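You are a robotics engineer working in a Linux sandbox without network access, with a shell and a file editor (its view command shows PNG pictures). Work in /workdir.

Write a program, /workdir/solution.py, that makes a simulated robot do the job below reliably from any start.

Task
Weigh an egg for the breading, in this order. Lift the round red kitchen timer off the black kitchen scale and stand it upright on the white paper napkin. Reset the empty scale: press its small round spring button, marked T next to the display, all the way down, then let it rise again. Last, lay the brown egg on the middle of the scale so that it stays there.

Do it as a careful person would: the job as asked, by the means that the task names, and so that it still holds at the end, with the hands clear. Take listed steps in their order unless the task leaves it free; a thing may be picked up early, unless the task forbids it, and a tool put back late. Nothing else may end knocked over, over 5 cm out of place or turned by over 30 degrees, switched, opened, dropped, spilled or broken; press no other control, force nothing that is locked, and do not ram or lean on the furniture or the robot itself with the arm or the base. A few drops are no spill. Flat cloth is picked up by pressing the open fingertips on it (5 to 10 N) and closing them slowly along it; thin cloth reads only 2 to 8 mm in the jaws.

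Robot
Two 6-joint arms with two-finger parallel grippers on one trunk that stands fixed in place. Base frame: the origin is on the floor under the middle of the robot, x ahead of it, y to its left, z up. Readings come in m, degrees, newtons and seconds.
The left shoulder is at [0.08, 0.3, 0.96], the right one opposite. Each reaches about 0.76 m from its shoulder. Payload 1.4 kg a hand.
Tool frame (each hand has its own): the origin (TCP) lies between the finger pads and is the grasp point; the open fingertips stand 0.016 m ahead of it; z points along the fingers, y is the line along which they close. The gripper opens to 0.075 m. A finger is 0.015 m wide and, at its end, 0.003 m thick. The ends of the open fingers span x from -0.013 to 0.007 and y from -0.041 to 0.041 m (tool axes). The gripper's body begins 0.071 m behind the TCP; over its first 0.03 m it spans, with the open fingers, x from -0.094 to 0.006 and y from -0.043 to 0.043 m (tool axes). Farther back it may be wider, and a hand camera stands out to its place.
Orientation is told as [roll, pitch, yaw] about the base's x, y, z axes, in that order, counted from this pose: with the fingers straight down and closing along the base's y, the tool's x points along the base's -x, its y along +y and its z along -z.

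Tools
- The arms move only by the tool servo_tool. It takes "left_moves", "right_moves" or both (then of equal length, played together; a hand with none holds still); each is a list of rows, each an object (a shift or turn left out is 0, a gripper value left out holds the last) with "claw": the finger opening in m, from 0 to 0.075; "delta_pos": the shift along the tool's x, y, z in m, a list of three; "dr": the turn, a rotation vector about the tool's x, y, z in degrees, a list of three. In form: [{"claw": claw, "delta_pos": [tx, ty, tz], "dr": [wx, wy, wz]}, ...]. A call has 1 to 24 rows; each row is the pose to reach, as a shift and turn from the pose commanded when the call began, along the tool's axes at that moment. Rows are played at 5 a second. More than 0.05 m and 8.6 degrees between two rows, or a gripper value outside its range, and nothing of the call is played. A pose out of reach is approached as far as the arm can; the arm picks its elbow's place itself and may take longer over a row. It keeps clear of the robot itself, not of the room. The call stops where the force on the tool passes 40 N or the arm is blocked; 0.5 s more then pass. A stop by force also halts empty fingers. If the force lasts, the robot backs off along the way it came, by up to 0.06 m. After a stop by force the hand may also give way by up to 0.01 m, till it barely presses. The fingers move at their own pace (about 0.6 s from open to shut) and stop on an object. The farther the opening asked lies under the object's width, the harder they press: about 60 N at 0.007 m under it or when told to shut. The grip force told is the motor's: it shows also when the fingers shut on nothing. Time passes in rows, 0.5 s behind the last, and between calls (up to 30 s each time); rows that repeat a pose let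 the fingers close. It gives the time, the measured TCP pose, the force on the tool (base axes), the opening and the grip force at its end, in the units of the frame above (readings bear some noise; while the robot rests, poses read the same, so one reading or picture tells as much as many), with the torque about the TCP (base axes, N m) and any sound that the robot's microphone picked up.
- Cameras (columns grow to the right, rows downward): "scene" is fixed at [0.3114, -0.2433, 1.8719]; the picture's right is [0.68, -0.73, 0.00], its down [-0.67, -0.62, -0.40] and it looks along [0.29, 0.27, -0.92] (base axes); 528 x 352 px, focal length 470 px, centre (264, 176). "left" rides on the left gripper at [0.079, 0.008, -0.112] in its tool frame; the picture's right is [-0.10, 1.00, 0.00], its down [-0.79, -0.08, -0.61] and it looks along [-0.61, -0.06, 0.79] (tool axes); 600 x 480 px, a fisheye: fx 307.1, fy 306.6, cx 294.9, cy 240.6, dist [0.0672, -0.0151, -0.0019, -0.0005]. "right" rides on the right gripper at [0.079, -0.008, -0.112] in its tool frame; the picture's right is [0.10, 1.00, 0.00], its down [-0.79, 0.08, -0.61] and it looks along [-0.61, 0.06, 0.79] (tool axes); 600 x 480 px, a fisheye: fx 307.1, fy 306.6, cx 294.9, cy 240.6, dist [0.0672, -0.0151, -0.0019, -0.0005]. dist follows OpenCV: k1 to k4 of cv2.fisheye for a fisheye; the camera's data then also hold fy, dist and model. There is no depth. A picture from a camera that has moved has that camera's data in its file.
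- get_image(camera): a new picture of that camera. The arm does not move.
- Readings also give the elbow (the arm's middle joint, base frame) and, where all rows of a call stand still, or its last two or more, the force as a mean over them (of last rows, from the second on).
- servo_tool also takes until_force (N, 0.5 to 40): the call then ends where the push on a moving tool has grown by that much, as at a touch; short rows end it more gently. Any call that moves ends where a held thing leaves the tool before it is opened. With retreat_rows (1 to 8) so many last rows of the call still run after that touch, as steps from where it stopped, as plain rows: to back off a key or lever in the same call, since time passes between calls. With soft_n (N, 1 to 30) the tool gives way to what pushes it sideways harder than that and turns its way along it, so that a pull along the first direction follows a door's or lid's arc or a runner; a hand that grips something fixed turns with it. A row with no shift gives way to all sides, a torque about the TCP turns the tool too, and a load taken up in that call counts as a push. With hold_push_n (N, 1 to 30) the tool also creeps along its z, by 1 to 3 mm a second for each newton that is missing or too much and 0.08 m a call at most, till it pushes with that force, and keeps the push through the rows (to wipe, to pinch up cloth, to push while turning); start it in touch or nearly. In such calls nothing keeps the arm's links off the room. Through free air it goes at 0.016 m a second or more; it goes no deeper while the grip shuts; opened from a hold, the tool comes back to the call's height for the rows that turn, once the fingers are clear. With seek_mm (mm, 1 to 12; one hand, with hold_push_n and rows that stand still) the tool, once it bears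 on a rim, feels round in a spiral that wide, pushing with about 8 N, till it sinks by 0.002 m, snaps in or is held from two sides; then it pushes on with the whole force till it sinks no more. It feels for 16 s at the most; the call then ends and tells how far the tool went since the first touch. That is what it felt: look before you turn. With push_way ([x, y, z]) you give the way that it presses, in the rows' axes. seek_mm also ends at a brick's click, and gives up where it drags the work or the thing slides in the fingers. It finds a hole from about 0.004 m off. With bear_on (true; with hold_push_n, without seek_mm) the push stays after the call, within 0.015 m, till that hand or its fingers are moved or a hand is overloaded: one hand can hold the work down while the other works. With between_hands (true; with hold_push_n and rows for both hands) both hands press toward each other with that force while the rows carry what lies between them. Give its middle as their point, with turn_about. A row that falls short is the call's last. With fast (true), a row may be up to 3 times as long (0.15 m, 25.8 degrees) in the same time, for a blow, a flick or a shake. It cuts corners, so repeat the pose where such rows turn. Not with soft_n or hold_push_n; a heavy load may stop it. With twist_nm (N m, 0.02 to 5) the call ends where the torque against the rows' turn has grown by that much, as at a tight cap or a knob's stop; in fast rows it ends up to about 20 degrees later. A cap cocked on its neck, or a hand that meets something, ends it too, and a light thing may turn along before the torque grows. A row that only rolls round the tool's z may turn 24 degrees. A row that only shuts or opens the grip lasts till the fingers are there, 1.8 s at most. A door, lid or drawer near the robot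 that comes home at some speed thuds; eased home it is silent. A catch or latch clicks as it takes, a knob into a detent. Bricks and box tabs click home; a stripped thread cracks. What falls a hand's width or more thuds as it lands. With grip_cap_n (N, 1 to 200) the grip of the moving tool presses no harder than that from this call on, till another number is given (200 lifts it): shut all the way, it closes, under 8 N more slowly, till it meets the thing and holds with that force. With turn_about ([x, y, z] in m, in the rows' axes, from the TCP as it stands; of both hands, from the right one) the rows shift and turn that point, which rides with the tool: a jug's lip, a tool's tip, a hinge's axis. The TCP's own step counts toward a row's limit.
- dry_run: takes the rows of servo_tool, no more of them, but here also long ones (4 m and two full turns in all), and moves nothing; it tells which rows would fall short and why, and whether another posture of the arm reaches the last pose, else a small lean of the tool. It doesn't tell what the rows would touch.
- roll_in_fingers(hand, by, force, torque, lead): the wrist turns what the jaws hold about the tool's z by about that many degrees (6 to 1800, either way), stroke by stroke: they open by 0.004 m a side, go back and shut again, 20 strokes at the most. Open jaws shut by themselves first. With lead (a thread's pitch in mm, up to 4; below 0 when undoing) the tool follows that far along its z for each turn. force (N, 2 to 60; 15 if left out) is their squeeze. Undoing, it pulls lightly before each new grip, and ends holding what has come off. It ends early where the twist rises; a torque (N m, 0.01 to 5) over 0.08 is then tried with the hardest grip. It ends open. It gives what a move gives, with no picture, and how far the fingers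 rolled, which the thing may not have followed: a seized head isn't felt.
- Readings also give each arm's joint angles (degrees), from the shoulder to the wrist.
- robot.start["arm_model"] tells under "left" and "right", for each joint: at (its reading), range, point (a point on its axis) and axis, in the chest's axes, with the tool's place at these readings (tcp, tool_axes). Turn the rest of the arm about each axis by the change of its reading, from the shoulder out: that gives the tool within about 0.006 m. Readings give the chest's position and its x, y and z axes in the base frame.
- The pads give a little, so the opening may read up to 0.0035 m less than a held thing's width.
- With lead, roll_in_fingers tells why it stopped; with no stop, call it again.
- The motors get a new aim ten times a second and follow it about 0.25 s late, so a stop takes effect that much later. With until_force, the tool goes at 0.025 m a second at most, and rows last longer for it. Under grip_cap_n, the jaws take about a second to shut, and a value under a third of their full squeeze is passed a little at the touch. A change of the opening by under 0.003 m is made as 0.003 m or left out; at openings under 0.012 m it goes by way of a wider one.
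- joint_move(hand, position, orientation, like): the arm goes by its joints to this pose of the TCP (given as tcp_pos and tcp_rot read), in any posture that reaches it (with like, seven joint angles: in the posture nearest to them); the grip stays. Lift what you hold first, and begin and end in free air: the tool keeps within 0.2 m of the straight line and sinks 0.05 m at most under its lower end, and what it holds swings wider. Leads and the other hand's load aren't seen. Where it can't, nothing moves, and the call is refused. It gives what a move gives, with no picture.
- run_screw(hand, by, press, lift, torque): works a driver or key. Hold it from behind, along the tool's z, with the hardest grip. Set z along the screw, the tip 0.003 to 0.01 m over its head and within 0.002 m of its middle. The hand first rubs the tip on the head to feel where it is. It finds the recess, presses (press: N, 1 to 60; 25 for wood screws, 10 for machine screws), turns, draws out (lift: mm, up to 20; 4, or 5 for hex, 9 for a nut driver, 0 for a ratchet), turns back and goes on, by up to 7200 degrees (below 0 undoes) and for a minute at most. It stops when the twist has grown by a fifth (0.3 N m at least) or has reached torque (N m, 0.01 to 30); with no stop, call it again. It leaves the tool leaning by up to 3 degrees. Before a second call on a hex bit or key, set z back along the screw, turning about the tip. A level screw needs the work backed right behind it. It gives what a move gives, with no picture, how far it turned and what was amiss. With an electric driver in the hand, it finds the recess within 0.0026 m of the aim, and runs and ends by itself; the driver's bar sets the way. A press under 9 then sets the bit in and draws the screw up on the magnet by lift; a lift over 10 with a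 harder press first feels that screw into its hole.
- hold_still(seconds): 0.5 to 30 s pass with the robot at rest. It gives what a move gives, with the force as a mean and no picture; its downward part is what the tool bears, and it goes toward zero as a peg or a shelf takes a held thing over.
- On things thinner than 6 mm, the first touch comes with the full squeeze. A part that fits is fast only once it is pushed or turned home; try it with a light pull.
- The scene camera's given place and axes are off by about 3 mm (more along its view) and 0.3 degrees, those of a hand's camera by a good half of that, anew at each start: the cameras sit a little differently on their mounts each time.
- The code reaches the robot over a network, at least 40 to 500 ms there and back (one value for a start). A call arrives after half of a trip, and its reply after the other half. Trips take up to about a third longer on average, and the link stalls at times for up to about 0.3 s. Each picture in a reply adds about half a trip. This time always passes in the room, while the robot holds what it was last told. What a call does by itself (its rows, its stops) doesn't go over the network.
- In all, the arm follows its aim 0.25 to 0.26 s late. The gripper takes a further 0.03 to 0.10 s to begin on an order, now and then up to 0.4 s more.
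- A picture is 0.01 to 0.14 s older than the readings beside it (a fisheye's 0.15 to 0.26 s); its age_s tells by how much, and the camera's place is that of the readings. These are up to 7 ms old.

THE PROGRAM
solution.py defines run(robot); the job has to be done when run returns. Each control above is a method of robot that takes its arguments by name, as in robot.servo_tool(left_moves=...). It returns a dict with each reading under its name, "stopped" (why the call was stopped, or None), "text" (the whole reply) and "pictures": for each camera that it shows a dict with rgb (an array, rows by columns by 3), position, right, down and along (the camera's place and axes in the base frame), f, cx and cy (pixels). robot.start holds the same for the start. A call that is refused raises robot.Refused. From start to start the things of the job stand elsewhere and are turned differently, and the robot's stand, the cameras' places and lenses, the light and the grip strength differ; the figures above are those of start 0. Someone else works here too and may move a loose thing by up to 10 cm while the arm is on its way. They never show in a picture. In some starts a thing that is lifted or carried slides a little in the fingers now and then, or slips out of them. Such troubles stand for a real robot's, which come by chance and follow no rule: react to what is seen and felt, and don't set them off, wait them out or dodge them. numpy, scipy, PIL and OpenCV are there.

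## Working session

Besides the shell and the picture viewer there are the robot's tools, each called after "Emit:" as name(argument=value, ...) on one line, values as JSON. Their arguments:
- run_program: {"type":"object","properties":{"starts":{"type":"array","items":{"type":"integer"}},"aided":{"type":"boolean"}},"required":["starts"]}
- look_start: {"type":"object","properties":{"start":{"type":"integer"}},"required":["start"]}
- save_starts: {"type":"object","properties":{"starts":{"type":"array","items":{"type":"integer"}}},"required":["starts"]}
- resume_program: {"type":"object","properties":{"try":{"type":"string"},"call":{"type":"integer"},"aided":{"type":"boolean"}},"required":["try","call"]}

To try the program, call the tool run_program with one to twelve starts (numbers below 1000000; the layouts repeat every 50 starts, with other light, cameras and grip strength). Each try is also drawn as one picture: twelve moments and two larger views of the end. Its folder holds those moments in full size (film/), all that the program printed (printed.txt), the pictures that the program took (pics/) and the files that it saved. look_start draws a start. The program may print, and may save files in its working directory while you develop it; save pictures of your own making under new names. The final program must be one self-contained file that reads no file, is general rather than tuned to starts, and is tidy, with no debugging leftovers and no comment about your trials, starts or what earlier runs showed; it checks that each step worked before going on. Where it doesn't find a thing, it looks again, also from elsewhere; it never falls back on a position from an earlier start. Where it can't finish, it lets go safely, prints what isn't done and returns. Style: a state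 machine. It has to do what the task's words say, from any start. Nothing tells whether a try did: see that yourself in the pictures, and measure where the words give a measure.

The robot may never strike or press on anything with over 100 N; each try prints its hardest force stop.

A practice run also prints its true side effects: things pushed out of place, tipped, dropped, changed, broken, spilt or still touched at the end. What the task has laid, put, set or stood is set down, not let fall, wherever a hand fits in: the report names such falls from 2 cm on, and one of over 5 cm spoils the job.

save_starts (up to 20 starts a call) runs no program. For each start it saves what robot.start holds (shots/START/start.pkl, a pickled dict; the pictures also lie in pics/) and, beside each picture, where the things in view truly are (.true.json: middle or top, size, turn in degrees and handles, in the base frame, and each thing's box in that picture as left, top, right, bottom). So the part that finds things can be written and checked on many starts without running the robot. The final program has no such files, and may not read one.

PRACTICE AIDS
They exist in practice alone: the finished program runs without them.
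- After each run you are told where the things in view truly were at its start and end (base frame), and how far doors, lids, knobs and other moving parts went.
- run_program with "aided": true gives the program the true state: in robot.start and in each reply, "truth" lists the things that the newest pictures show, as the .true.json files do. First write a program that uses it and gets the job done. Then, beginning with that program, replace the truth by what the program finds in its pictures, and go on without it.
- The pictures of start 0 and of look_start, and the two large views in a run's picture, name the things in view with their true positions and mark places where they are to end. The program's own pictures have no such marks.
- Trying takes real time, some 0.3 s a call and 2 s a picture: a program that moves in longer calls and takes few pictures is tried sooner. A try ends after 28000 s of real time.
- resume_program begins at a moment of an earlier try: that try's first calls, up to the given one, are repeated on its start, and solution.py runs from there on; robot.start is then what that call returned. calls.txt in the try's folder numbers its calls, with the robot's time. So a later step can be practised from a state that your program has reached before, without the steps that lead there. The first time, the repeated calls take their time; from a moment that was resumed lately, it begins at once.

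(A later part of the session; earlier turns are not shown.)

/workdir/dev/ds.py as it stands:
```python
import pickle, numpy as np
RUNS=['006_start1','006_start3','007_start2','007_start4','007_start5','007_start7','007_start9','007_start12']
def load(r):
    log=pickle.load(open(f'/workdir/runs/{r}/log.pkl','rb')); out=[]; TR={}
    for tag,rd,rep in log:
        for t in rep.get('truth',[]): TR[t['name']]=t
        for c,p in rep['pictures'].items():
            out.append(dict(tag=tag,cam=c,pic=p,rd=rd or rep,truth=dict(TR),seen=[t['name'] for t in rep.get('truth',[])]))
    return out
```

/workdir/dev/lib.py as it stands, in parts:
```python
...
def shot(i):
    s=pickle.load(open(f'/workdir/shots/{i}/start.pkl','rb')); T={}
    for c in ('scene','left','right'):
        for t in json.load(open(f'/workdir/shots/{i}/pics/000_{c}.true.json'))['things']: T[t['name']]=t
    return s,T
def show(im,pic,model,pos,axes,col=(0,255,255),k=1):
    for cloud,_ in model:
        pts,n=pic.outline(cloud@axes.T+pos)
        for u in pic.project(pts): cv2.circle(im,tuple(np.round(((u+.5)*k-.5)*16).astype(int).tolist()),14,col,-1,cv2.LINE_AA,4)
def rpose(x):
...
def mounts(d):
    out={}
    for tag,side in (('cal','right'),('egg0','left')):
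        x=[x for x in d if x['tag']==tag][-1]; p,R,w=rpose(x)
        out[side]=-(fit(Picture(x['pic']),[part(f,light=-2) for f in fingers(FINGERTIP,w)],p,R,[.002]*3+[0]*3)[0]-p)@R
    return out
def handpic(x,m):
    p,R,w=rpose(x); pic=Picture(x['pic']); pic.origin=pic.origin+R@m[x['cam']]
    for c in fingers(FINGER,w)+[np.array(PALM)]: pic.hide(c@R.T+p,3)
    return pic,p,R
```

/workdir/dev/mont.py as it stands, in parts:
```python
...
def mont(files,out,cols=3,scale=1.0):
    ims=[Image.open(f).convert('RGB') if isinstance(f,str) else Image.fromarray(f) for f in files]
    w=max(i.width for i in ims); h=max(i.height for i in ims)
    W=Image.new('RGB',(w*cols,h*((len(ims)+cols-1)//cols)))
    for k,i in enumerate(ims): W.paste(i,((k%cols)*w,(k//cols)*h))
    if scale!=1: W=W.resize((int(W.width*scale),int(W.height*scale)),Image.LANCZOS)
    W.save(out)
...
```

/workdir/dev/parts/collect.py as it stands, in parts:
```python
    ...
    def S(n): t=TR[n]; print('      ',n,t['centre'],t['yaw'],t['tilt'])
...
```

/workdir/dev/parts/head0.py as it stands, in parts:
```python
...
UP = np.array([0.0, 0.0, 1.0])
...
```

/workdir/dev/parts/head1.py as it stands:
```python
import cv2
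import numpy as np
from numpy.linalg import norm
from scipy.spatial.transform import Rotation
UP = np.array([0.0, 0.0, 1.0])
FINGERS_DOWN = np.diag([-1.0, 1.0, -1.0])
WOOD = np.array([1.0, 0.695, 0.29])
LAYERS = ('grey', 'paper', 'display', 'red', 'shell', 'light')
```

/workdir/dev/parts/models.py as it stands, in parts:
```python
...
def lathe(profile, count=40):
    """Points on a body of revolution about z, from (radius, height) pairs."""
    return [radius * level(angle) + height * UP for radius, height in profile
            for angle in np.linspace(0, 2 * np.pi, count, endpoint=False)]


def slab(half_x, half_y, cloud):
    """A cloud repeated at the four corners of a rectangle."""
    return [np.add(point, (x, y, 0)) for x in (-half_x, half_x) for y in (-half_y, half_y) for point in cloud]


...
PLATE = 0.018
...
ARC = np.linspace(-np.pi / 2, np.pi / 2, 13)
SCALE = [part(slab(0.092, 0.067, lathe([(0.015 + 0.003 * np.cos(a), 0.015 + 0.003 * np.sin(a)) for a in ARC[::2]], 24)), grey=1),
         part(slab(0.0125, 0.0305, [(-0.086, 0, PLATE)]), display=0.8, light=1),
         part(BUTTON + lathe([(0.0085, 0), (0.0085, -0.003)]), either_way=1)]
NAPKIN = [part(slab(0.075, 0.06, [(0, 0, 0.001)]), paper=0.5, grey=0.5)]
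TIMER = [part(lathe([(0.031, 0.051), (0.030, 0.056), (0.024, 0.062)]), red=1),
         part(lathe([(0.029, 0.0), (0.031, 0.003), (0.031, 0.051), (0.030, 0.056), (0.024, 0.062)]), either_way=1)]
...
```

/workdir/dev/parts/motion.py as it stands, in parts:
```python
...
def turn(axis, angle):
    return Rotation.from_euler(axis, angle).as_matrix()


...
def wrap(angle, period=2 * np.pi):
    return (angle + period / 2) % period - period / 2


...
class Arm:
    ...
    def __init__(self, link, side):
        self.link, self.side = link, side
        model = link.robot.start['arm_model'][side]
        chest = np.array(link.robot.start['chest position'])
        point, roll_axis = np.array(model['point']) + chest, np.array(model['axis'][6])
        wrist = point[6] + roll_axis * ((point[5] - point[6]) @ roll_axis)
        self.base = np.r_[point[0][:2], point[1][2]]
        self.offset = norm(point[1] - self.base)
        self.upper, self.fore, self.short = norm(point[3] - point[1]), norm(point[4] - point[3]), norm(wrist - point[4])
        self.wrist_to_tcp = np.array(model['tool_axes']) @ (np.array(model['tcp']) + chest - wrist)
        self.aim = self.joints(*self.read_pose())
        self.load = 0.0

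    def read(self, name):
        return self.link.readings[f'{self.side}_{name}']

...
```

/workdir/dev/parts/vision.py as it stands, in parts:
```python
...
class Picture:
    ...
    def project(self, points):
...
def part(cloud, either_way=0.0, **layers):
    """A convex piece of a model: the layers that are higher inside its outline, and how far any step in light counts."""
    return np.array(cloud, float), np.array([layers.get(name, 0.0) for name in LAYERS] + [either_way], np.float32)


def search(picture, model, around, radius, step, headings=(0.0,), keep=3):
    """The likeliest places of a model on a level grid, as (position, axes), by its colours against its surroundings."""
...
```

View /workdir/pics/m.png

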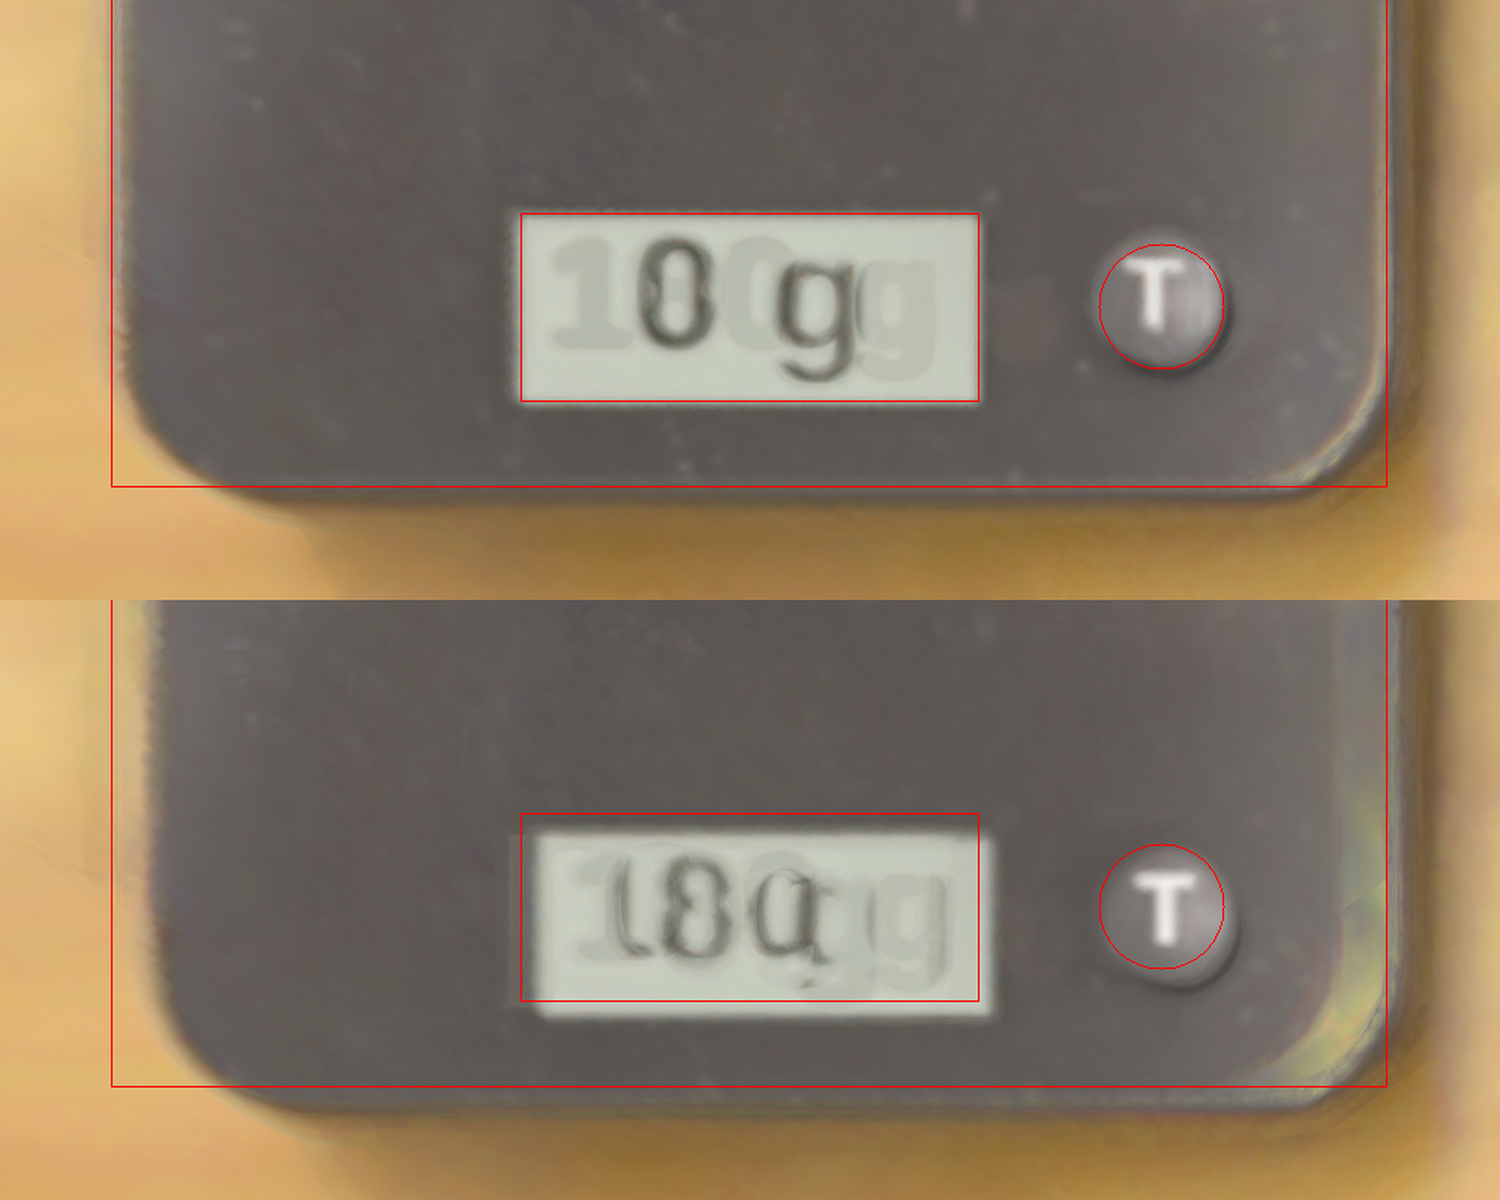

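```bash
cd /workdir; python3 - <<'EOF'
s=open('dev/parts/models.py').read()
a=s.index('SCALE = ['); b=s.index('NAPKIN')
s=s[:a]+'''RIM = [(0.0185 + 0.0025 * np.cos(angle), 0.0155 + 0.0025 * np.sin(angle)) for angle in ARC[::2]]
SCALE = [part(slab(0.089, 0.064, lathe(RIM, 24)), grey=1),
         part(slab(0.013, 0.031, [(-0.086, 0, PLATE)]), display=0.8, light=1)]
'''+s[b:]
open('dev/parts/models.py','w').write(s)
EOF
python3 dev/t10.py 2>&1 | grep -v Warn
cat > dev/t11.py <<'EOF'
exec(open('/workdir/dev/lib.py').read())
ims=[]
for r in RUNS:
    d=load(r); m=mounts(d)
    for x in d:
        if x['tag'] not in('timer0','timer1','timer2','timer3'): continue
        pic,p,R=handpic(x,m); S=np.array(x['truth']['kitchen scale']['centre'])-[0,0,.009]
        q,Q,sup,seen=fit(pic,SCALE,S,np.eye(3),[.008]*3+[.05]*3,pivot=p)
        E=Q.T; true=S+E@(p-q); H=turn('z',np.arctan2(-R[0,1],R[1,1]))
        pic.origin=S+E@(pic.origin-q); pic.axes=E@pic.axes
        T=np.array(x['truth']['kitchen timer']['centre'])-[0,0,.017]
        c=search(pic,TIMER,np.r_[S[:2],.918],.15,.008); a,A,s2,n2=fit(pic,TIMER,c[0][0],np.eye(3),[.008,.008,.003,0,0,0])
        print(r[4:],x['tag'],'dp',(true-p)*1e3,'dR',Rotation.from_matrix(E).as_rotvec(degrees=True)@H,np.round(sup*100).astype(int),np.round(seen).astype(int),'| %.2f/%.2f'%(c[0][2],c[1][2]),(a-T)@H*1e3,np.round(s2*100).astype(int))
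        if x['tag'] in('timer2','timer1'):
            k=2.5; im=cv2.resize(x['pic']['rgb'],None,fx=k,fy=k,interpolation=cv2.INTER_CUBIC); show(im,pic,TIMER,T,np.eye(3),k=k); u=pic.project(T+.03*UP)*k
            ims.append(cv2.getRectSubPix(im,(330,330),tuple(u))[::-1,::-1])
mont(ims[:18],'/workdir/pics/m.png',6,1)
EOF
python3 dev/t11.py
```

```text
0 RIGHT front 1244 px [-0.8 -0.5 -0.2] mm [-0.4 -0.2 -0.1]
0 RIGHT back 530 px [-0.2  0.   0.2] mm [-0.3  0.   0.3]
0 RIGHT right 1286 px [-0.2  0.   0.5] mm [-0.2  0.   0.3]
0 RIGHT left 923 px [-0.2  0.   0.5] mm [-0.3  0.   0.5]
0 RIGHT corner 786 px [-0.2  0.2  0.8] mm [-0.2  0.1  0.5]
0 LEFT front 485 px [-0.8 -0.5 -0.2] mm [-0.4 -0.2 -0.1]
0 LEFT back 235 px [-0.2  0.   0.2] mm [-0.2  0.   0.2]
0 LEFT right 633 px [-0.2  0.   0.2] mm [-0.2  0.   0.2]
0 LEFT left 827 px [-0.2  0.2  0.5] mm [-0.1  0.1  0.2]
0 LEFT corner 275 px [-0.2  0.   0.2] mm [-0.2  0.   0.3]
1 RIGHT front 625 px [-0.5  0.   0.2] mm [-0.2  0.   0.2]
1 RIGHT back 653 px [-1.  -0.5 -0.2] mm [-0.5 -0.3 -0.1]
1 RIGHT right 306 px [-0.5 -0.2  0. ] mm [-0.2 -0.1  0. ]
1 RIGHT left 267 px [-0.2  0.2  0.8] mm [-0.1  0.2  0.4]
1 RIGHT corner 231 px [-1.2 -0.5 -0.2] mm [-0.7 -0.3 -0.1]
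1 LEFT front 273 px [-0.8 -0.5 -0.2] mm [-0.3 -0.2 -0.1]
1 LEFT back 422 px [-1.2 -1.  -0.5] mm [-0.6 -0.5 -0.1]
1 LEFT right 165 px [0.  0.2 0.5] mm [0.  0.1 0.3]
1 LEFT left 185 px [-0.5 -0.5 -0.2] mm [-0.2 -0.2 -0.1]
1 LEFT corner 135 px [-1.2 -0.5  0. ] mm [-0.5 -0.2  0. ]
start1 timer0 dp [-2.5 -5.1  1.2] dR [-2.8  0.9  0.4] [ 91 100] [116  35] | 0.89/0.26 [11.7 -0.1 -5.2] [89 33]
start1 timer1 dp [-1.7 -4.8 -1.7] dR [-2.7  0.9  0.2] [ 87 100] [114  48] | 0.51/0.26 [ 4.9  3.8 -1.3] [68 40]
start1 timer1 dp [-1.4 -5.3 -1.1] dR [-2.7  0.7  0.4] [ 88 100] [113  47] | 0.72/0.26 [ 8.8  2.2 -3.1] [79 22]
start1 timer2 dp [-1.1 -5.3 -2. ] dR [-2.7  0.7  0.3] [72 88] [129  51] | 0.66/0.34 [ 7.1  2.1 -0.1] [59 42]
start1 timer3 dp [-2.  -2.4 -1.5] dR [-2.5  0.6  0.5] [81 96] [123  91] | 0.73/0.59 [51.8 -3.8 -0.6] [92 12]
start3 timer0 dp [-4.1 -2.   5.2] dR [-0.3 -0.4 -2. ] [ 90 100] [110  34] | 0.83/0.27 [11.8 -0.1 -6.4] [89 19]
start3 timer1 dp [-4.3 -2.1  3.7] dR [-0.1 -0.2 -1.8] [ 89 100] [117  47] | 0.74/0.26 [13.6 -0.1 -5. ] [85  4]
start3 timer2 dp [-5.5 -0.9  3.7] dR [ 0.  -0.4 -1.6] [82 98] [141  51] | 0.65/0.45 [20.2 -1.1 -2. ] [73 12]
start3 timer3 dp [-2.8 -1.6  2.2] dR [ 0.2  0.3 -1.2] [ 74 100] [105  59] | 0.51/0.32 [11.6  1.4 -0.9] [48 15]
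start2 timer0 dp [ -2.7  -8.8 -11.9] dR [ 0.6  4.5 -1.9] [ 96 100] [117  38] | 0.74/0.26 [12.4 -0.3 -4.2] [96 33]
start2 timer1 dp [ -0.1  -7.9 -14.9] dR [ 0.9  4.8 -1.5] [ 88 100] [118  54] | 0.69/0.61 [  9.9 103.    0.1] [48 14]
start2 timer1 dp [ -0.2  -9.8 -14.8] dR [ 1.   4.6 -1.7] [ 85 100] [116  55] | 0.78/0.24 [ 9.2  0.9 -2.7] [85 21]
start2 timer2 dp [ -0.  -9. -15.] dR [ 1.   4.7 -1.4] [57 94] [143  62] | 0.57/0.52 [0.8 0.3 2.4] [42 33]
start2 timer3 dp [ -3.1  -9.  -14.4] dR [ 0.2  5.2 -2.6] [70 93] [127 105] | 0.34/0.30 [ 9.4  0.4 -0.8] [29 63]
start4 timer0 dp [ -2.6 -11.2  -3.8] dR [ 1.8  3.  -1.5] [ 91 100] [111  32] | 0.90/0.27 [10.7  0.  -4.5] [96 24]
start4 timer1 dp [ -0.7 -11.4  -6.1] dR [ 2.   2.8 -1. ] [88 95] [120  43] | 0.80/0.26 [ 1.7  0.3 -1.2] [93 22]
start4 timer1 dp [ -1.8 -11.3  -3.8] dR [ 1.6  2.7 -1.5] [86 97] [102  34] | 0.93/0.25 [ 6.1 -0.2 -3.5] [97 15]
start4 timer2 dp [ -4.8 -11.1  -2.8] dR [ 0.7  3.  -1.8] [87 80] [95 25] | 0.80/0.26 [ 5.   0.7 -0.5] [92 33]
start4 timer3 dp [ -0.7 -11.9  -5.2] dR [ 1.7  2.6 -1.4] [85 98] [142  51] | 0.54/0.33 [ 3.5  1.1 -1.5] [52 22]
start5 timer0 dp [-5.5 -4.4 -0.7] dR [ 2.  -0.  -0.3] [ 91 100] [116  33] | 0.95/0.26 [11.2  0.1 -5.1] [100   7]
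start5 timer1 dp [-4.3 -5.7 -1.7] dR [ 2.  -0.  -0.1] [ 92 100] [117  44] | 0.92/0.27 [12.6  0.2 -4. ] [100   2]
start5 timer2 dp [-4.1 -5.8 -2.2] dR [ 1.8  0.2 -0. ] [88 98] [146  45] | 0.82/0.45 [ 9.5 -1.5 -0. ] [74 39]
start5 timer3 dp [-3.2 -4.1 -3.4] dR [2.  0.2 0.5] [ 79 100] [108  49] | 0.83/0.79 [ 76.4 -12.   -0.8] [79 40]
start7 timer0 dp [-8.4  4.   8. ] dR [-1.3 -2.  -3.5] [ 92 100] [99 37] | 0.85/0.18 [14.8 -1.1 -5.2] [89  7]
start7 timer1 dp [-8.7  5.7  8.5] dR [-0.6 -1.8 -3.3] [ 84 100] [100  40] | 0.66/0.55 [20.4 -1.7 -4.4] [88  0]
start7 timer2 dp [-9.2  6.   7.8] dR [-0.4 -2.3 -3.5] [81 31] [139  54] | 0.50/0.44 [42.2 -5.7  3.8] [76 14]
start7 timer3 dp [-7.5  7.7  7. ] dR [-0.1 -2.3 -3.5] [72 82] [107  55] | 0.22/0.22 [-21.6  55.6  -1.3] [ 0 14]
start9 timer0 dp [-5.4 -3.6  4.6] dR [ 3.  -0.6 -2.7] [ 91 100] [109  32] | 0.81/0.26 [13.2 -0.4 -4.6] [89  9]
start9 timer1 dp [-4.4 -3.5  4. ] dR [ 3.1 -0.4 -2.1] [ 85 100] [107  44] | 0.69/0.51 [ 60.7 139.9   1.4] [58 12]
start9 timer2 dp [-6.3 -2.6  3. ] dR [ 3.1 -0.4 -2.1] [89 86] [151  43] | 0.57/0.56 [92.4  6.6  1.4] [75 24]
start9 timer3 dp [-4.  -0.9  1.8] dR [ 3.5 -1.1 -2. ] [64 90] [114  48] | 0.36/0.22 [10.7 -0.2 -1.1] [26 59]
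start12 timer0 dp [-2.5 -4.1 -3.1] dR [-1.6  1.1 -1. ] [ 92 100] [119  37] | 0.94/0.26 [10.9 -0.2 -4.5] [100  34]
start12 timer1 dp [-2.3 -2.3 -4.6] dR [-1.2  1.1 -0.8] [ 86 100] [115  51] | 0.84/0.27 [ 9.3 -0.7 -2.2] [100  18]
start12 timer2 dp [-1.5 -3.2 -5. ] dR [-1.3  1.1 -0.9] [83 98] [145  54] | 0.82/0.80 [64.8 10.5 -0.6] [70 26]
start12 timer3 dp [ 0.4 -2.2 -5.9] dR [-1.   1.1 -1. ] [ 77 100] [104  50] | 0.43/0.26 [45.8 -6.4  7.7] [73 22]
```

View /workdir/pics/m.png

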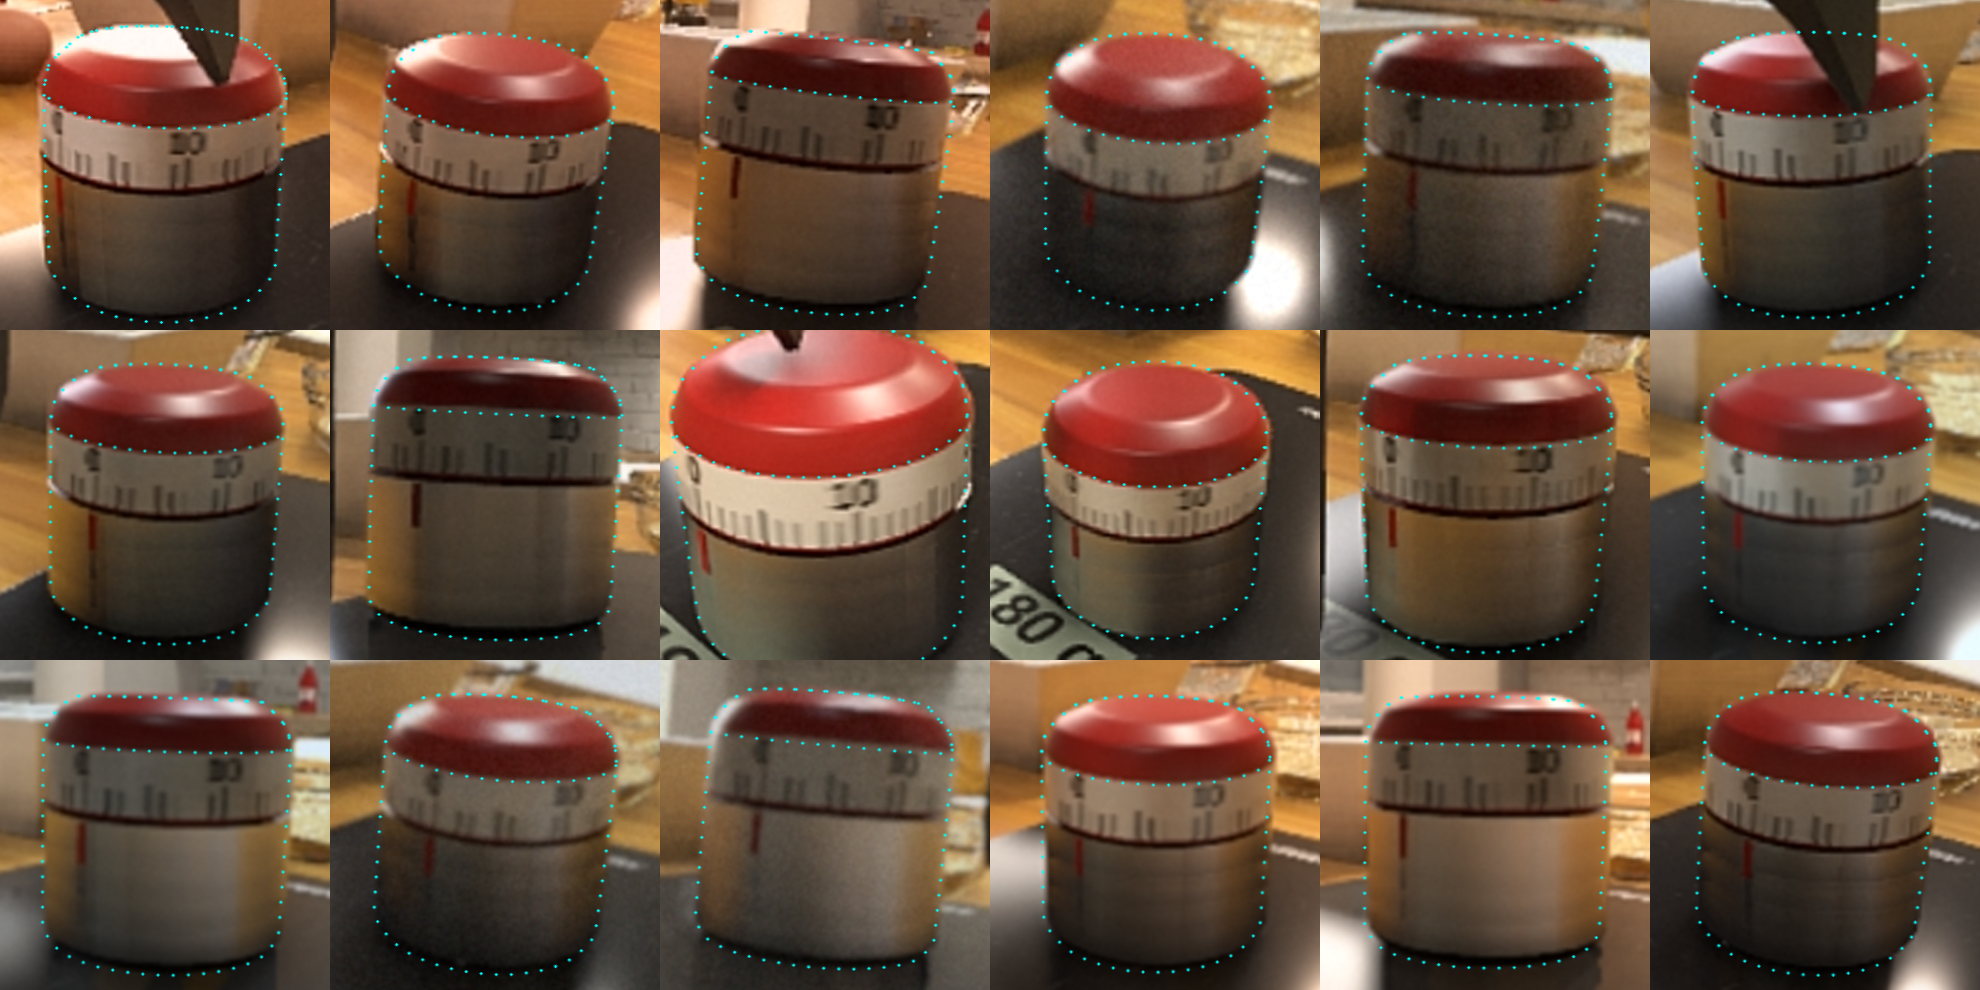

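```bash
cd /workdir; cat > dev/parts/vision.py <<'EOF'
# ---------------------------------------------------------------------------------------------------- seeing

def unit(vectors):
    return vectors / (norm(vectors, axis=-1, keepdims=True) + 1e-12)


def ramp(value, low, high):
    return np.clip((value - low) / (high - low), 0, 1)


def colour_layers(rgb):
    """Per pixel, how much it looks like each of LAYERS. The table's wood sets the white balance."""
    image = cv2.GaussianBlur(rgb.astype(np.float32), (0, 0), 0.7)
    red, green, blue = cv2.split(image)
    hue = (green - blue) / np.maximum(red - blue, 1)
    wood = (red - blue > 0.4 * red) & (red > 60) & (red < 245) & (hue > 0.4) & (hue < 0.8)
    reference = np.median(image[wood], axis=0) if wood.sum() > 500 else 190 * WOOD
    red, green, blue = cv2.split((image * WOOD / reference).astype(np.float32))
    light = (red + green + blue) / 3
    hue = (green - blue + 0.015) / (np.maximum(red - blue, 0) + 0.03)
    warmth = (red - blue) / (red + 0.1)
    layers = {'grey': ramp(warmth, 0.58, 0.12),
              'paper': ramp(warmth, 0.45, 0.15) * ramp(light, 0.4, 0.7),
              'display': ramp((green - 0.75 * red - 0.25 * blue) / (light + 0.3), 0.0, 0.04) * ramp(warmth, 0.35, 0.25),
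              'red': ramp((red - 2 * green + blue) / (red + 0.1), 0.05, 0.35),
              'shell': ramp(hue, 0.52, 0.34) * ramp(hue, 0.12, 0.22) * ramp(warmth, 0.2, 0.35) * ramp(light, 0.1, 0.25),
              'light': 0.5 * np.log(light + 0.08)}
    return cv2.merge([layers[name].astype(np.float32) for name in LAYERS])


class Picture:
    """One picture as colour layers, with the camera's geometry and a mask of what is in clear view."""

    def __init__(self, shot):
        self.origin = np.array(shot['position'], float)
        self.axes = Rotation.from_matrix(np.array([shot['right'], shot['down'], shot['along']]).T).as_matrix()
        self.focal = np.array([shot['f'], shot.get('fy', shot['f'])])
        self.centre = np.array([shot['cx'], shot['cy']]) - 0.5
        self.fisheye = shot.get('dist')
        self.layers = colour_layers(shot['rgb'])
        self.clear = np.ones(self.layers.shape[:2], np.float32)
        if self.fisheye is not None:
            rows, columns = np.indices(self.clear.shape)
            self.clear[np.hypot(columns - self.centre[0], rows - self.centre[1]) > 1.05 * self.focal[0]] = 0
        self.blurred = {}

    def project(self, points):
        local = (points - self.origin) @ self.axes
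        if self.fisheye is None:
            return local[..., :2] / local[..., 2:] * self.focal + self.centre
        radius = norm(local[..., :2], axis=-1, keepdims=True) + 1e-12
        angle = np.arctan2(radius, local[..., 2:])
        angle = angle * np.polyval(np.r_[self.fisheye[::-1], 1], np.minimum(angle, 1.3) ** 2)
        return local[..., :2] / radius * angle * self.focal + self.centre

    def sample(self, pixels, blur=1):
        """The layers at rows of pixels, and whether these are in clear view."""
        if blur not in self.blurred:
            share = cv2.GaussianBlur(self.clear, (0, 0), blur)[..., None] + 1e-6
            smooth = cv2.GaussianBlur(self.layers * self.clear[..., None], (0, 0), blur) / share
            self.blurred[blur] = np.dstack([smooth, self.clear])
        values = cv2.remap(self.blurred[blur], pixels.astype(np.float32), None, cv2.INTER_LINEAR)
        return values[..., :-1], values[..., -1]

    def outline(self, cloud, spacing=5):
        """Evenly spaced points on the silhouette of a convex cloud, and its outward normals in the picture."""
        rays = unit(cloud - self.origin)
        axis = unit(rays.mean(axis=0))
        if (rays @ axis).min() < 0.1:
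            axis = -UP
        flat = rays / np.maximum(rays @ axis, 0.01)[:, None] @ np.linalg.svd(axis[None])[2][1:].T
        corners = cloud[cv2.convexHull((1e3 * flat).astype(np.float32), returnPoints=False)[:, 0]]
        shares = np.linspace(0, 1, 12, endpoint=False)[:, None]
        loop = (corners[:, None] + shares * (np.roll(corners, -1, axis=0) - corners)[:, None]).reshape(-1, 3)
        loop = np.vstack([loop, loop[0]])
        length = np.r_[0, np.cumsum(norm(np.diff(self.project(loop), axis=0), axis=1))]
        marks = np.linspace(0, length[-1], max(24, int(length[-1] / spacing)), endpoint=False)
        points, ahead, behind = (np.column_stack([np.interp(marks + shift, length, column, period=length[-1])
                                                  for column in loop.T]) for shift in (0, 1, -1))
        pixels = self.project(points)
        normals = unit(self.project(ahead) - self.project(behind))[:, ::-1] * [1, -1]
        return points, normals * np.sign(np.sum(normals * (pixels - pixels.mean(axis=0))))

    def hide(self, cloud, margin=3):
        """Masks out a convex thing that stands in front."""
        points, normals = self.outline(cloud)
        cv2.fillPoly(self.clear, [np.round(self.project(points) + margin * normals).astype(np.int32)], 0)
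        self.blurred = {}


class Part:
    """A convex piece of a model. The weights name the layers that are higher inside its outline than outside;
    any_step counts an edge of whatever colours, and foot_only leaves out all of the outline but its lower edge."""

    def __init__(self, cloud, any_step=0.0, foot_only=False, **weights):
        self.cloud, self.any_step, self.foot_only = np.array(cloud, float), any_step, foot_only
        self.weights = np.array([weights.get(name, 0.0) for name in LAYERS], np.float32)

    def edge(self, picture, pos, axes):
        """Outline points in the model's frame, with their normals in the picture."""
        points, normals = picture.outline(self.cloud @ axes.T + pos)
        keep = norm(picture.project(points) - picture.centre, axis=1) < 1.2 * picture.centre[0]
        points = (points - pos) @ axes
        if self.foot_only:
            keep &= points[:, 2] < self.cloud[:, 2].min() + 1e-4
        return points[keep], normals[keep]


@dataclass
class Sighting:
    pos: np.ndarray
    axes: np.ndarray
    support: np.ndarray = None      # per part: the share of its visible outline that lies on an edge
    seen: np.ndarray = None         # per part: how many outline points are in view
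    likeness: float = 0.0

    @property
    def heading(self):
        return np.arctan2(self.axes[1, 0], self.axes[0, 0])


def likeness(picture, model, places, axes):
    """For a model at each of places: how far its colours show inside its outlines and not around them, up to 1."""
    middle, total, score = places.mean(axis=0), 0, np.zeros(len(places))
    for part in model:
        colours = part.weights[:-1]
        if part.foot_only or not colours.any():
            continue
        rim = picture.outline(part.cloud @ axes.T + middle, spacing=1e3)[0] - middle
        spokes = rim - rim.mean(axis=0)
        inside = np.vstack([rim[::2] - 0.25 * spokes[::2], rim[1::4] - 0.7 * spokes[1::4]])
        for ring, sign in (inside, 1), (rim + 0.25 * unit(spokes) * np.minimum(norm(spokes, axis=1), 0.04)[:, None], -1):
            values, clear = picture.sample(picture.project(places[:, None] + ring))
            score += sign * np.mean((values[..., :-1] @ colours - colours.sum() / 2) * clear, axis=1)
        total += colours.sum()
    return score / max(total, 1e-9)


def fit(picture, model, pos, axes, spread, pivot=None):
    """Shifts and turns a model about pivot, each of the six ways by about its spread, onto the picture's edges.

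    The poses are drawn from a cloud that closes in on the best of them, while the picture is blurred less and less."""
    pivot = pos if pivot is None else pivot
    ways = np.diag(spread)[np.flatnonzero(spread)]
    random = np.random.default_rng(0)
    mean, cov = np.zeros(len(ways)), np.eye(len(ways))

    def placed(guess):
        shift, spin = np.split(guess @ ways, 2)
        spin = Rotation.from_rotvec(spin).as_matrix()
        return pivot + shift + spin @ (pos - pivot), spin @ axes

    def pixels_at(guess):
        origin, frame = placed(guess)
        return picture.project(sites @ frame.T + origin)

    def contrast(pixels, blur):
        inner, inner_clear = picture.sample(pixels - (blur + 0.5) * normals, blur)
        outer, outer_clear = picture.sample(pixels + (blur + 0.5) * normals, blur)
        step = inner - outer
        step[..., -1] = 0.3 * np.tanh(step[..., -1] / 0.3)
        either = np.hypot(step[..., -1], 0.3 * step[..., 0])
        return np.einsum('knl,nl->kn', step, weights) + either * any_step, inner_clear * outer_clear

    for sweep in range(40):
        if sweep % 5 == 0:
            edges = [part.edge(picture, *placed(mean)) for part in model]
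            owner = np.repeat(np.arange(len(model)), [len(points) for points, _ in edges])
            if not len(owner):
                return Sighting(pos, axes, np.zeros(len(model)), np.zeros(len(model)))
            sites, normals = (np.vstack(items) for items in zip(*edges))
            weights = np.array([part.weights for part in model])[owner]
            any_step = np.array([part.any_step for part in model])[owner]
        pixels = pixels_at(mean)
        slope = np.array([pixels_at(mean + 0.01 * way) - pixels for way in np.eye(len(ways))]) / 0.01
        steps = random.multivariate_normal(np.zeros(len(ways)), cov, 300)
        moves = np.tensordot(steps, slope, 1)
        scatter = np.median(np.sum(moves * normals, axis=2).std(axis=0))
        value, clear = contrast(pixels + moves, 2 ** int(np.log2(np.clip(0.8 * scatter, 1, 8))))
        score = np.sum(value * clear, axis=1) - 0.25 * np.sum((mean + steps) ** 2, axis=1)
        best = steps[np.argsort(-score)[:30]]
        mean, cov = mean + best.mean(axis=0), 0.3 * cov + 0.7 * best.T @ best / len(best)
        if scatter < 0.12:
            break
    origin, frame = placed(mean)
    (value,), (clear,) = contrast(pixels_at(mean)[None], 1)
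    seen, borne_out = (np.bincount(owner, count, len(model)) for count in (clear, clear * (value > 0.12)))
    return Sighting(origin, frame, borne_out / np.maximum(seen, 8), seen, likeness(picture, model, origin[None], frame)[0])


def search(picture, model, around, radius, step, headings, spread):
    """Tries a model all over a level disc, fits it at the likeliest places and returns these fits, the best first."""
    span = np.arange(-radius, radius + step / 2, step)
    grid = np.array([(x, y, 0) for x in span for y in span if np.hypot(x, y) <= radius]) + around
    scores = np.array([likeness(picture, model, grid, turn('z', heading)) for heading in headings])
    found = []
    for _ in range(4):
        row, cell = np.unravel_index(scores.argmax(), scores.shape)
        found.append(fit(picture, model, grid[cell], turn('z', headings[row]), spread))
        scores[np.ix_(np.abs(wrap(headings - headings[row])) < 0.6, norm(grid - grid[cell], axis=1) < 0.03)] = -1
    return sorted(found, key=lambda sighting: -sighting.likeness - sighting.support.mean())
EOF
python3 - <<'EOF'
s=open('/workdir/dev/parts/models.py').read().replace('part(','Part(').replace('either_way','any_step')
a=s.index('TIMER = ['); b=s.index('EGG = ')
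s=s[:a]+'''CAP = [(0.031, 0.051), (0.030, 0.056), (0.023, 0.0615)]
TIMER = [Part(lathe(CAP), red=1),
         Part(lathe([(0.031, 0.0355)] + CAP), foot_only=True, light=1.5),
         Part(lathe([(0.031, 0.033)] + CAP), foot_only=True, light=-1.5),
         Part(lathe([(0.029, 0.002), (0.031, 0.004)] + CAP), any_step=1.5)]
'''+s[b:]
open('/workdir/dev/parts/models.py','w').write(s)
s=open('/workdir/dev/lib.py').read().replace('part(f','Part(f').replace("[.002]*3+[0]*3)[0]-p","[.002]*3+[0]*3).pos-p")
s=s.replace("""    for cloud,_ in model:
        pts,n=pic.outline(cloud@axes.T+pos)
""","""    for part in model:
        pts=part.edge(pic,pos,axes)[0]@axes.T+pos
""")
s+='''
def located(x,m):
    pic,p,R=handpic(x,m); S=np.array(x['truth']['kitchen scale']['centre'])-[0,0,.009]
    f=fit(pic,SCALE,S,np.eye(3),[.008]*3+[.05]*3,pivot=p); E=f.axes.T
    pic.origin=S+E@(pic.origin-f.pos); pic.axes=E@pic.axes
    return pic,S+E@(p-f.pos),E@R,f,turn('z',np.arctan2(-R[0,1],R[1,1]))
pc=lambda a:np.round(np.array(a)*100).astype(int)
'''
open('/workdir/dev/lib.py','w').write(s)
EOF
sed -i '1i from dataclasses import dataclass' dev/parts/head1.py
cat > dev/t11.py <<'EOF'
exec(open('/workdir/dev/lib.py').read())
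ims=[]
for r in RUNS:
    d=load(r); m=mounts(d)
    for x in d:
        if x['tag'] not in('timer0','timer1','timer2','timer3'): continue
        pic,p,R,f,H=located(x,m); T=np.array(x['truth']['kitchen timer']['centre'])-[0,0,.017]; S=np.array(x['truth']['kitchen scale']['centre'])
        t=time.time()
        if x['tag'] in('timer0','timer1'): c=search(pic,TIMER,np.r_[S[:2],.918],.13,.006,np.zeros(1),[.006,.006,.001,0,0,0]); a=c[0]; ex='2nd %.2f %s %.0f'%(c[1].likeness,pc(c[1].support),norm(c[1].pos-a.pos)*1e3)
        else: a=fit(pic,TIMER,T+[.003,-.004,0],np.eye(3),[.006,.006,.001,0,0,0]); ex=''
        b=fit(pic,TIMER,a.pos,np.eye(3),[.006,.006,.005,0,0,0])
        print(r[4:],x['tag'],(a.pos-T)@H*1e3,'%.2f'%a.likeness,pc(a.support),'free z',(b.pos-T)@H*1e3,ex,'%.1fs'%(time.time()-t))
        if x['tag'] in('timer2','timer1'):
            k=2.5; im=cv2.resize(x['pic']['rgb'],None,fx=k,fy=k,interpolation=cv2.INTER_CUBIC); show(im,pic,TIMER,a.pos,np.eye(3),k=k); u=pic.project(a.pos+.03*UP)*k
            ims.append(cv2.getRectSubPix(im,(330,330),tuple(u))[::-1,::-1])
mont(ims[:24],'/workdir/pics/m.png',6,1)
EOF
python3 dev/t11.py
```

```text
start1 timer0 [ 1.8 -0.5 -0.3] 0.96 [91 88  6 64] free z [ 0.3 -0.4  0.5] 2nd 0.96 [91 94  0 62] 1 0.2s
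start1 timer1 [-0.   1.1  0.5] 0.53 [ 78 100  86  80] free z [0.  1.2 0.5] 2nd 0.30 [51  0  8 27] 39 0.3s
start1 timer1 [ 0.6  1.  -0. ] 0.85 [88 90 75 82] free z [ 0.7  1.  -0.1] 2nd 0.85 [88 90 67 78] 1 0.2s
start1 timer2 [ 4.3  0.8 -0.3] 0.80 [79 84 89 73] free z [ 4.4  0.6 -0.3]  0.1s
start1 timer3 [ 5.9 -0.2  0.3] 0.80 [78 93 93 45] free z [ 6.7 -0.3  0.2]  0.1s
start3 timer0 [0.3 0.1 0.3] 0.96 [91 88 12 63] free z [0.2 0.1 0.4] 2nd 0.96 [91 88 12 61] 1 0.2s
start3 timer1 [ 3.1 -0.2 -0.8] 0.91 [90 90 15 63] free z [ 2.5 -0.2 -0.5] 2nd 0.91 [91 95 10 62] 1 0.2s
start3 timer2 [2.7 0.3 0.4] 0.85 [88 90 90 73] free z [2.6 0.3 0.5]  0.1s
start3 timer3 [ 3.7 -0.6 -0.2] 0.65 [67 96 86 67] free z [ 3.8 -0.5 -0.3]  0.1s
start2 timer0 [ 1.9 -0.3 -0.2] 0.95 [100  94  50  83] free z [ 2.1 -0.3 -0.3] 2nd 0.95 [100  94  44  85] 1 0.2s
start2 timer1 [ 1.7  1.4 -0.6] 0.65 [84 85 85 73] free z [ 2.2  1.6 -0.7] 2nd 0.63 [84 81 85 70] 1 0.2s
start2 timer1 [ 2.1  0.4 -0.6] 0.90 [95 80 80 67] free z [ 1.2  0.6 -0.3] 2nd 0.90 [95 80 75 68] 1 0.2s
start2 timer2 [1.4 0.5 0.9] 0.78 [ 74  95 100  78] free z [1.3 0.6 0.9]  0.1s
start2 timer3 [15.5 -2.5  0.7] 0.41 [30 80 84 53] free z [20.  -3.6  0.8]  0.1s
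start4 timer0 [ 0.3 -0.7  0.5] 0.97 [100 100   6  71] free z [-0.1 -0.7  0.7] 2nd 0.21 [13  0 79 23] 36 0.2s
start4 timer1 [-1.4 -1.   0.9] 0.85 [100 100  37  74] free z [-1.5 -1.   1. ] 2nd 0.85 [100 100  33  74] 0 0.3s
start4 timer1 [-0.7 -0.8  0.5] 0.98 [100 100  60  85] free z [-1.5 -0.8  1. ] 2nd 0.98 [100 100  55  83] 1 0.2s
start4 timer2 [-0.4 -0.2  1.1] 0.90 [100  90  82  59] free z [-0.8 -0.2  1.3]  0.1s
start4 timer3 [ 0.9 -1.5 -0.5] 0.67 [68 89 22 62] free z [ 8.8 -0.3 -3.5]  0.2s
start5 timer0 [-0.1 -0.4  0.3] 0.98 [100 100   0  62] free z [-0.7 -0.5  0.7] 2nd 0.98 [100 100   0  60] 2 0.2s
start5 timer1 [ 1.8 -0.5 -0.3] 0.94 [100  95  50  61] free z [ 1.3 -0.5 -0.1] 2nd 0.95 [100  95  48  62] 1 0.2s
start5 timer2 [ 3.2 -0.9  0.3] 0.80 [88 85 95 67] free z [ 3.3 -0.9  0.3]  0.1s
start5 timer3 [ 5.2 -1.  -0.2] 0.79 [75 89 93 58] free z [ 5.5 -1.  -0.2]  0.1s
start7 timer0 [ 3.8 -0.5 -0.9] 0.95 [94 94  0 76] free z [ 2.8 -0.4 -0.6] 2nd 0.94 [94 94  0 76] 1 0.2s
start7 timer1 [ 1.9 -0.2  0. ] 0.87 [88 85 80 75] free z [ 3.5 -0.4 -0.4] 2nd 0.88 [90 84 85 60] 3 0.2s
start7 timer2 [0.5 0.2 1.1] 0.78 [74 80 90 77] free z [0.4 0.2 1.1]  0.1s
start7 timer3 [ 6.7 -2.6 -0.9] 0.33 [45  8  4 82] free z [ 6.7 -2.6 -0.9]  0.1s
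start9 timer0 [ 1.  -1.1  0.3] 0.93 [97 88  6 72] free z [ 0.5 -1.1  0.6] 2nd 0.93 [97 88  6 72] 0 0.2s
start9 timer1 [ 3.  -1.1 -0.1] 0.87 [93 84 80 61] free z [ 3.  -1.1 -0.1] 2nd 0.87 [93 85 80 60] 1 0.2s
start9 timer2 [ 3.2 -1.9  0.8] 0.74 [83 89 95 70] free z [ 3.4 -1.9  0.8]  0.1s
start9 timer3 [ 5.9 -2.3  0.7] 0.41 [38 89 93 61] free z [14.4  1.1  0.4]  0.1s
start12 timer0 [ 0.8 -0.3  0.2] 0.99 [100  94  18  70] free z [ 0.5 -0.3  0.4] 2nd 0.99 [100  94  12  72] 2 0.2s
start12 timer1 [ 1.5 -0.5  0.3] 0.93 [100  95  86  62] free z [ 1.3 -0.5  0.4] 2nd 0.93 [100  95  86  62] 1 0.2s
start12 timer2 [ 2.3 -0.5  0.9] 0.80 [93 90 90 81] free z [ 2.3 -0.5  0.9]  0.1s
start12 timer3 [14.2  2.3 -0.3] 0.36 [43 93 96 43] free z [13.8  2.1 -0.3]  0.1s
```

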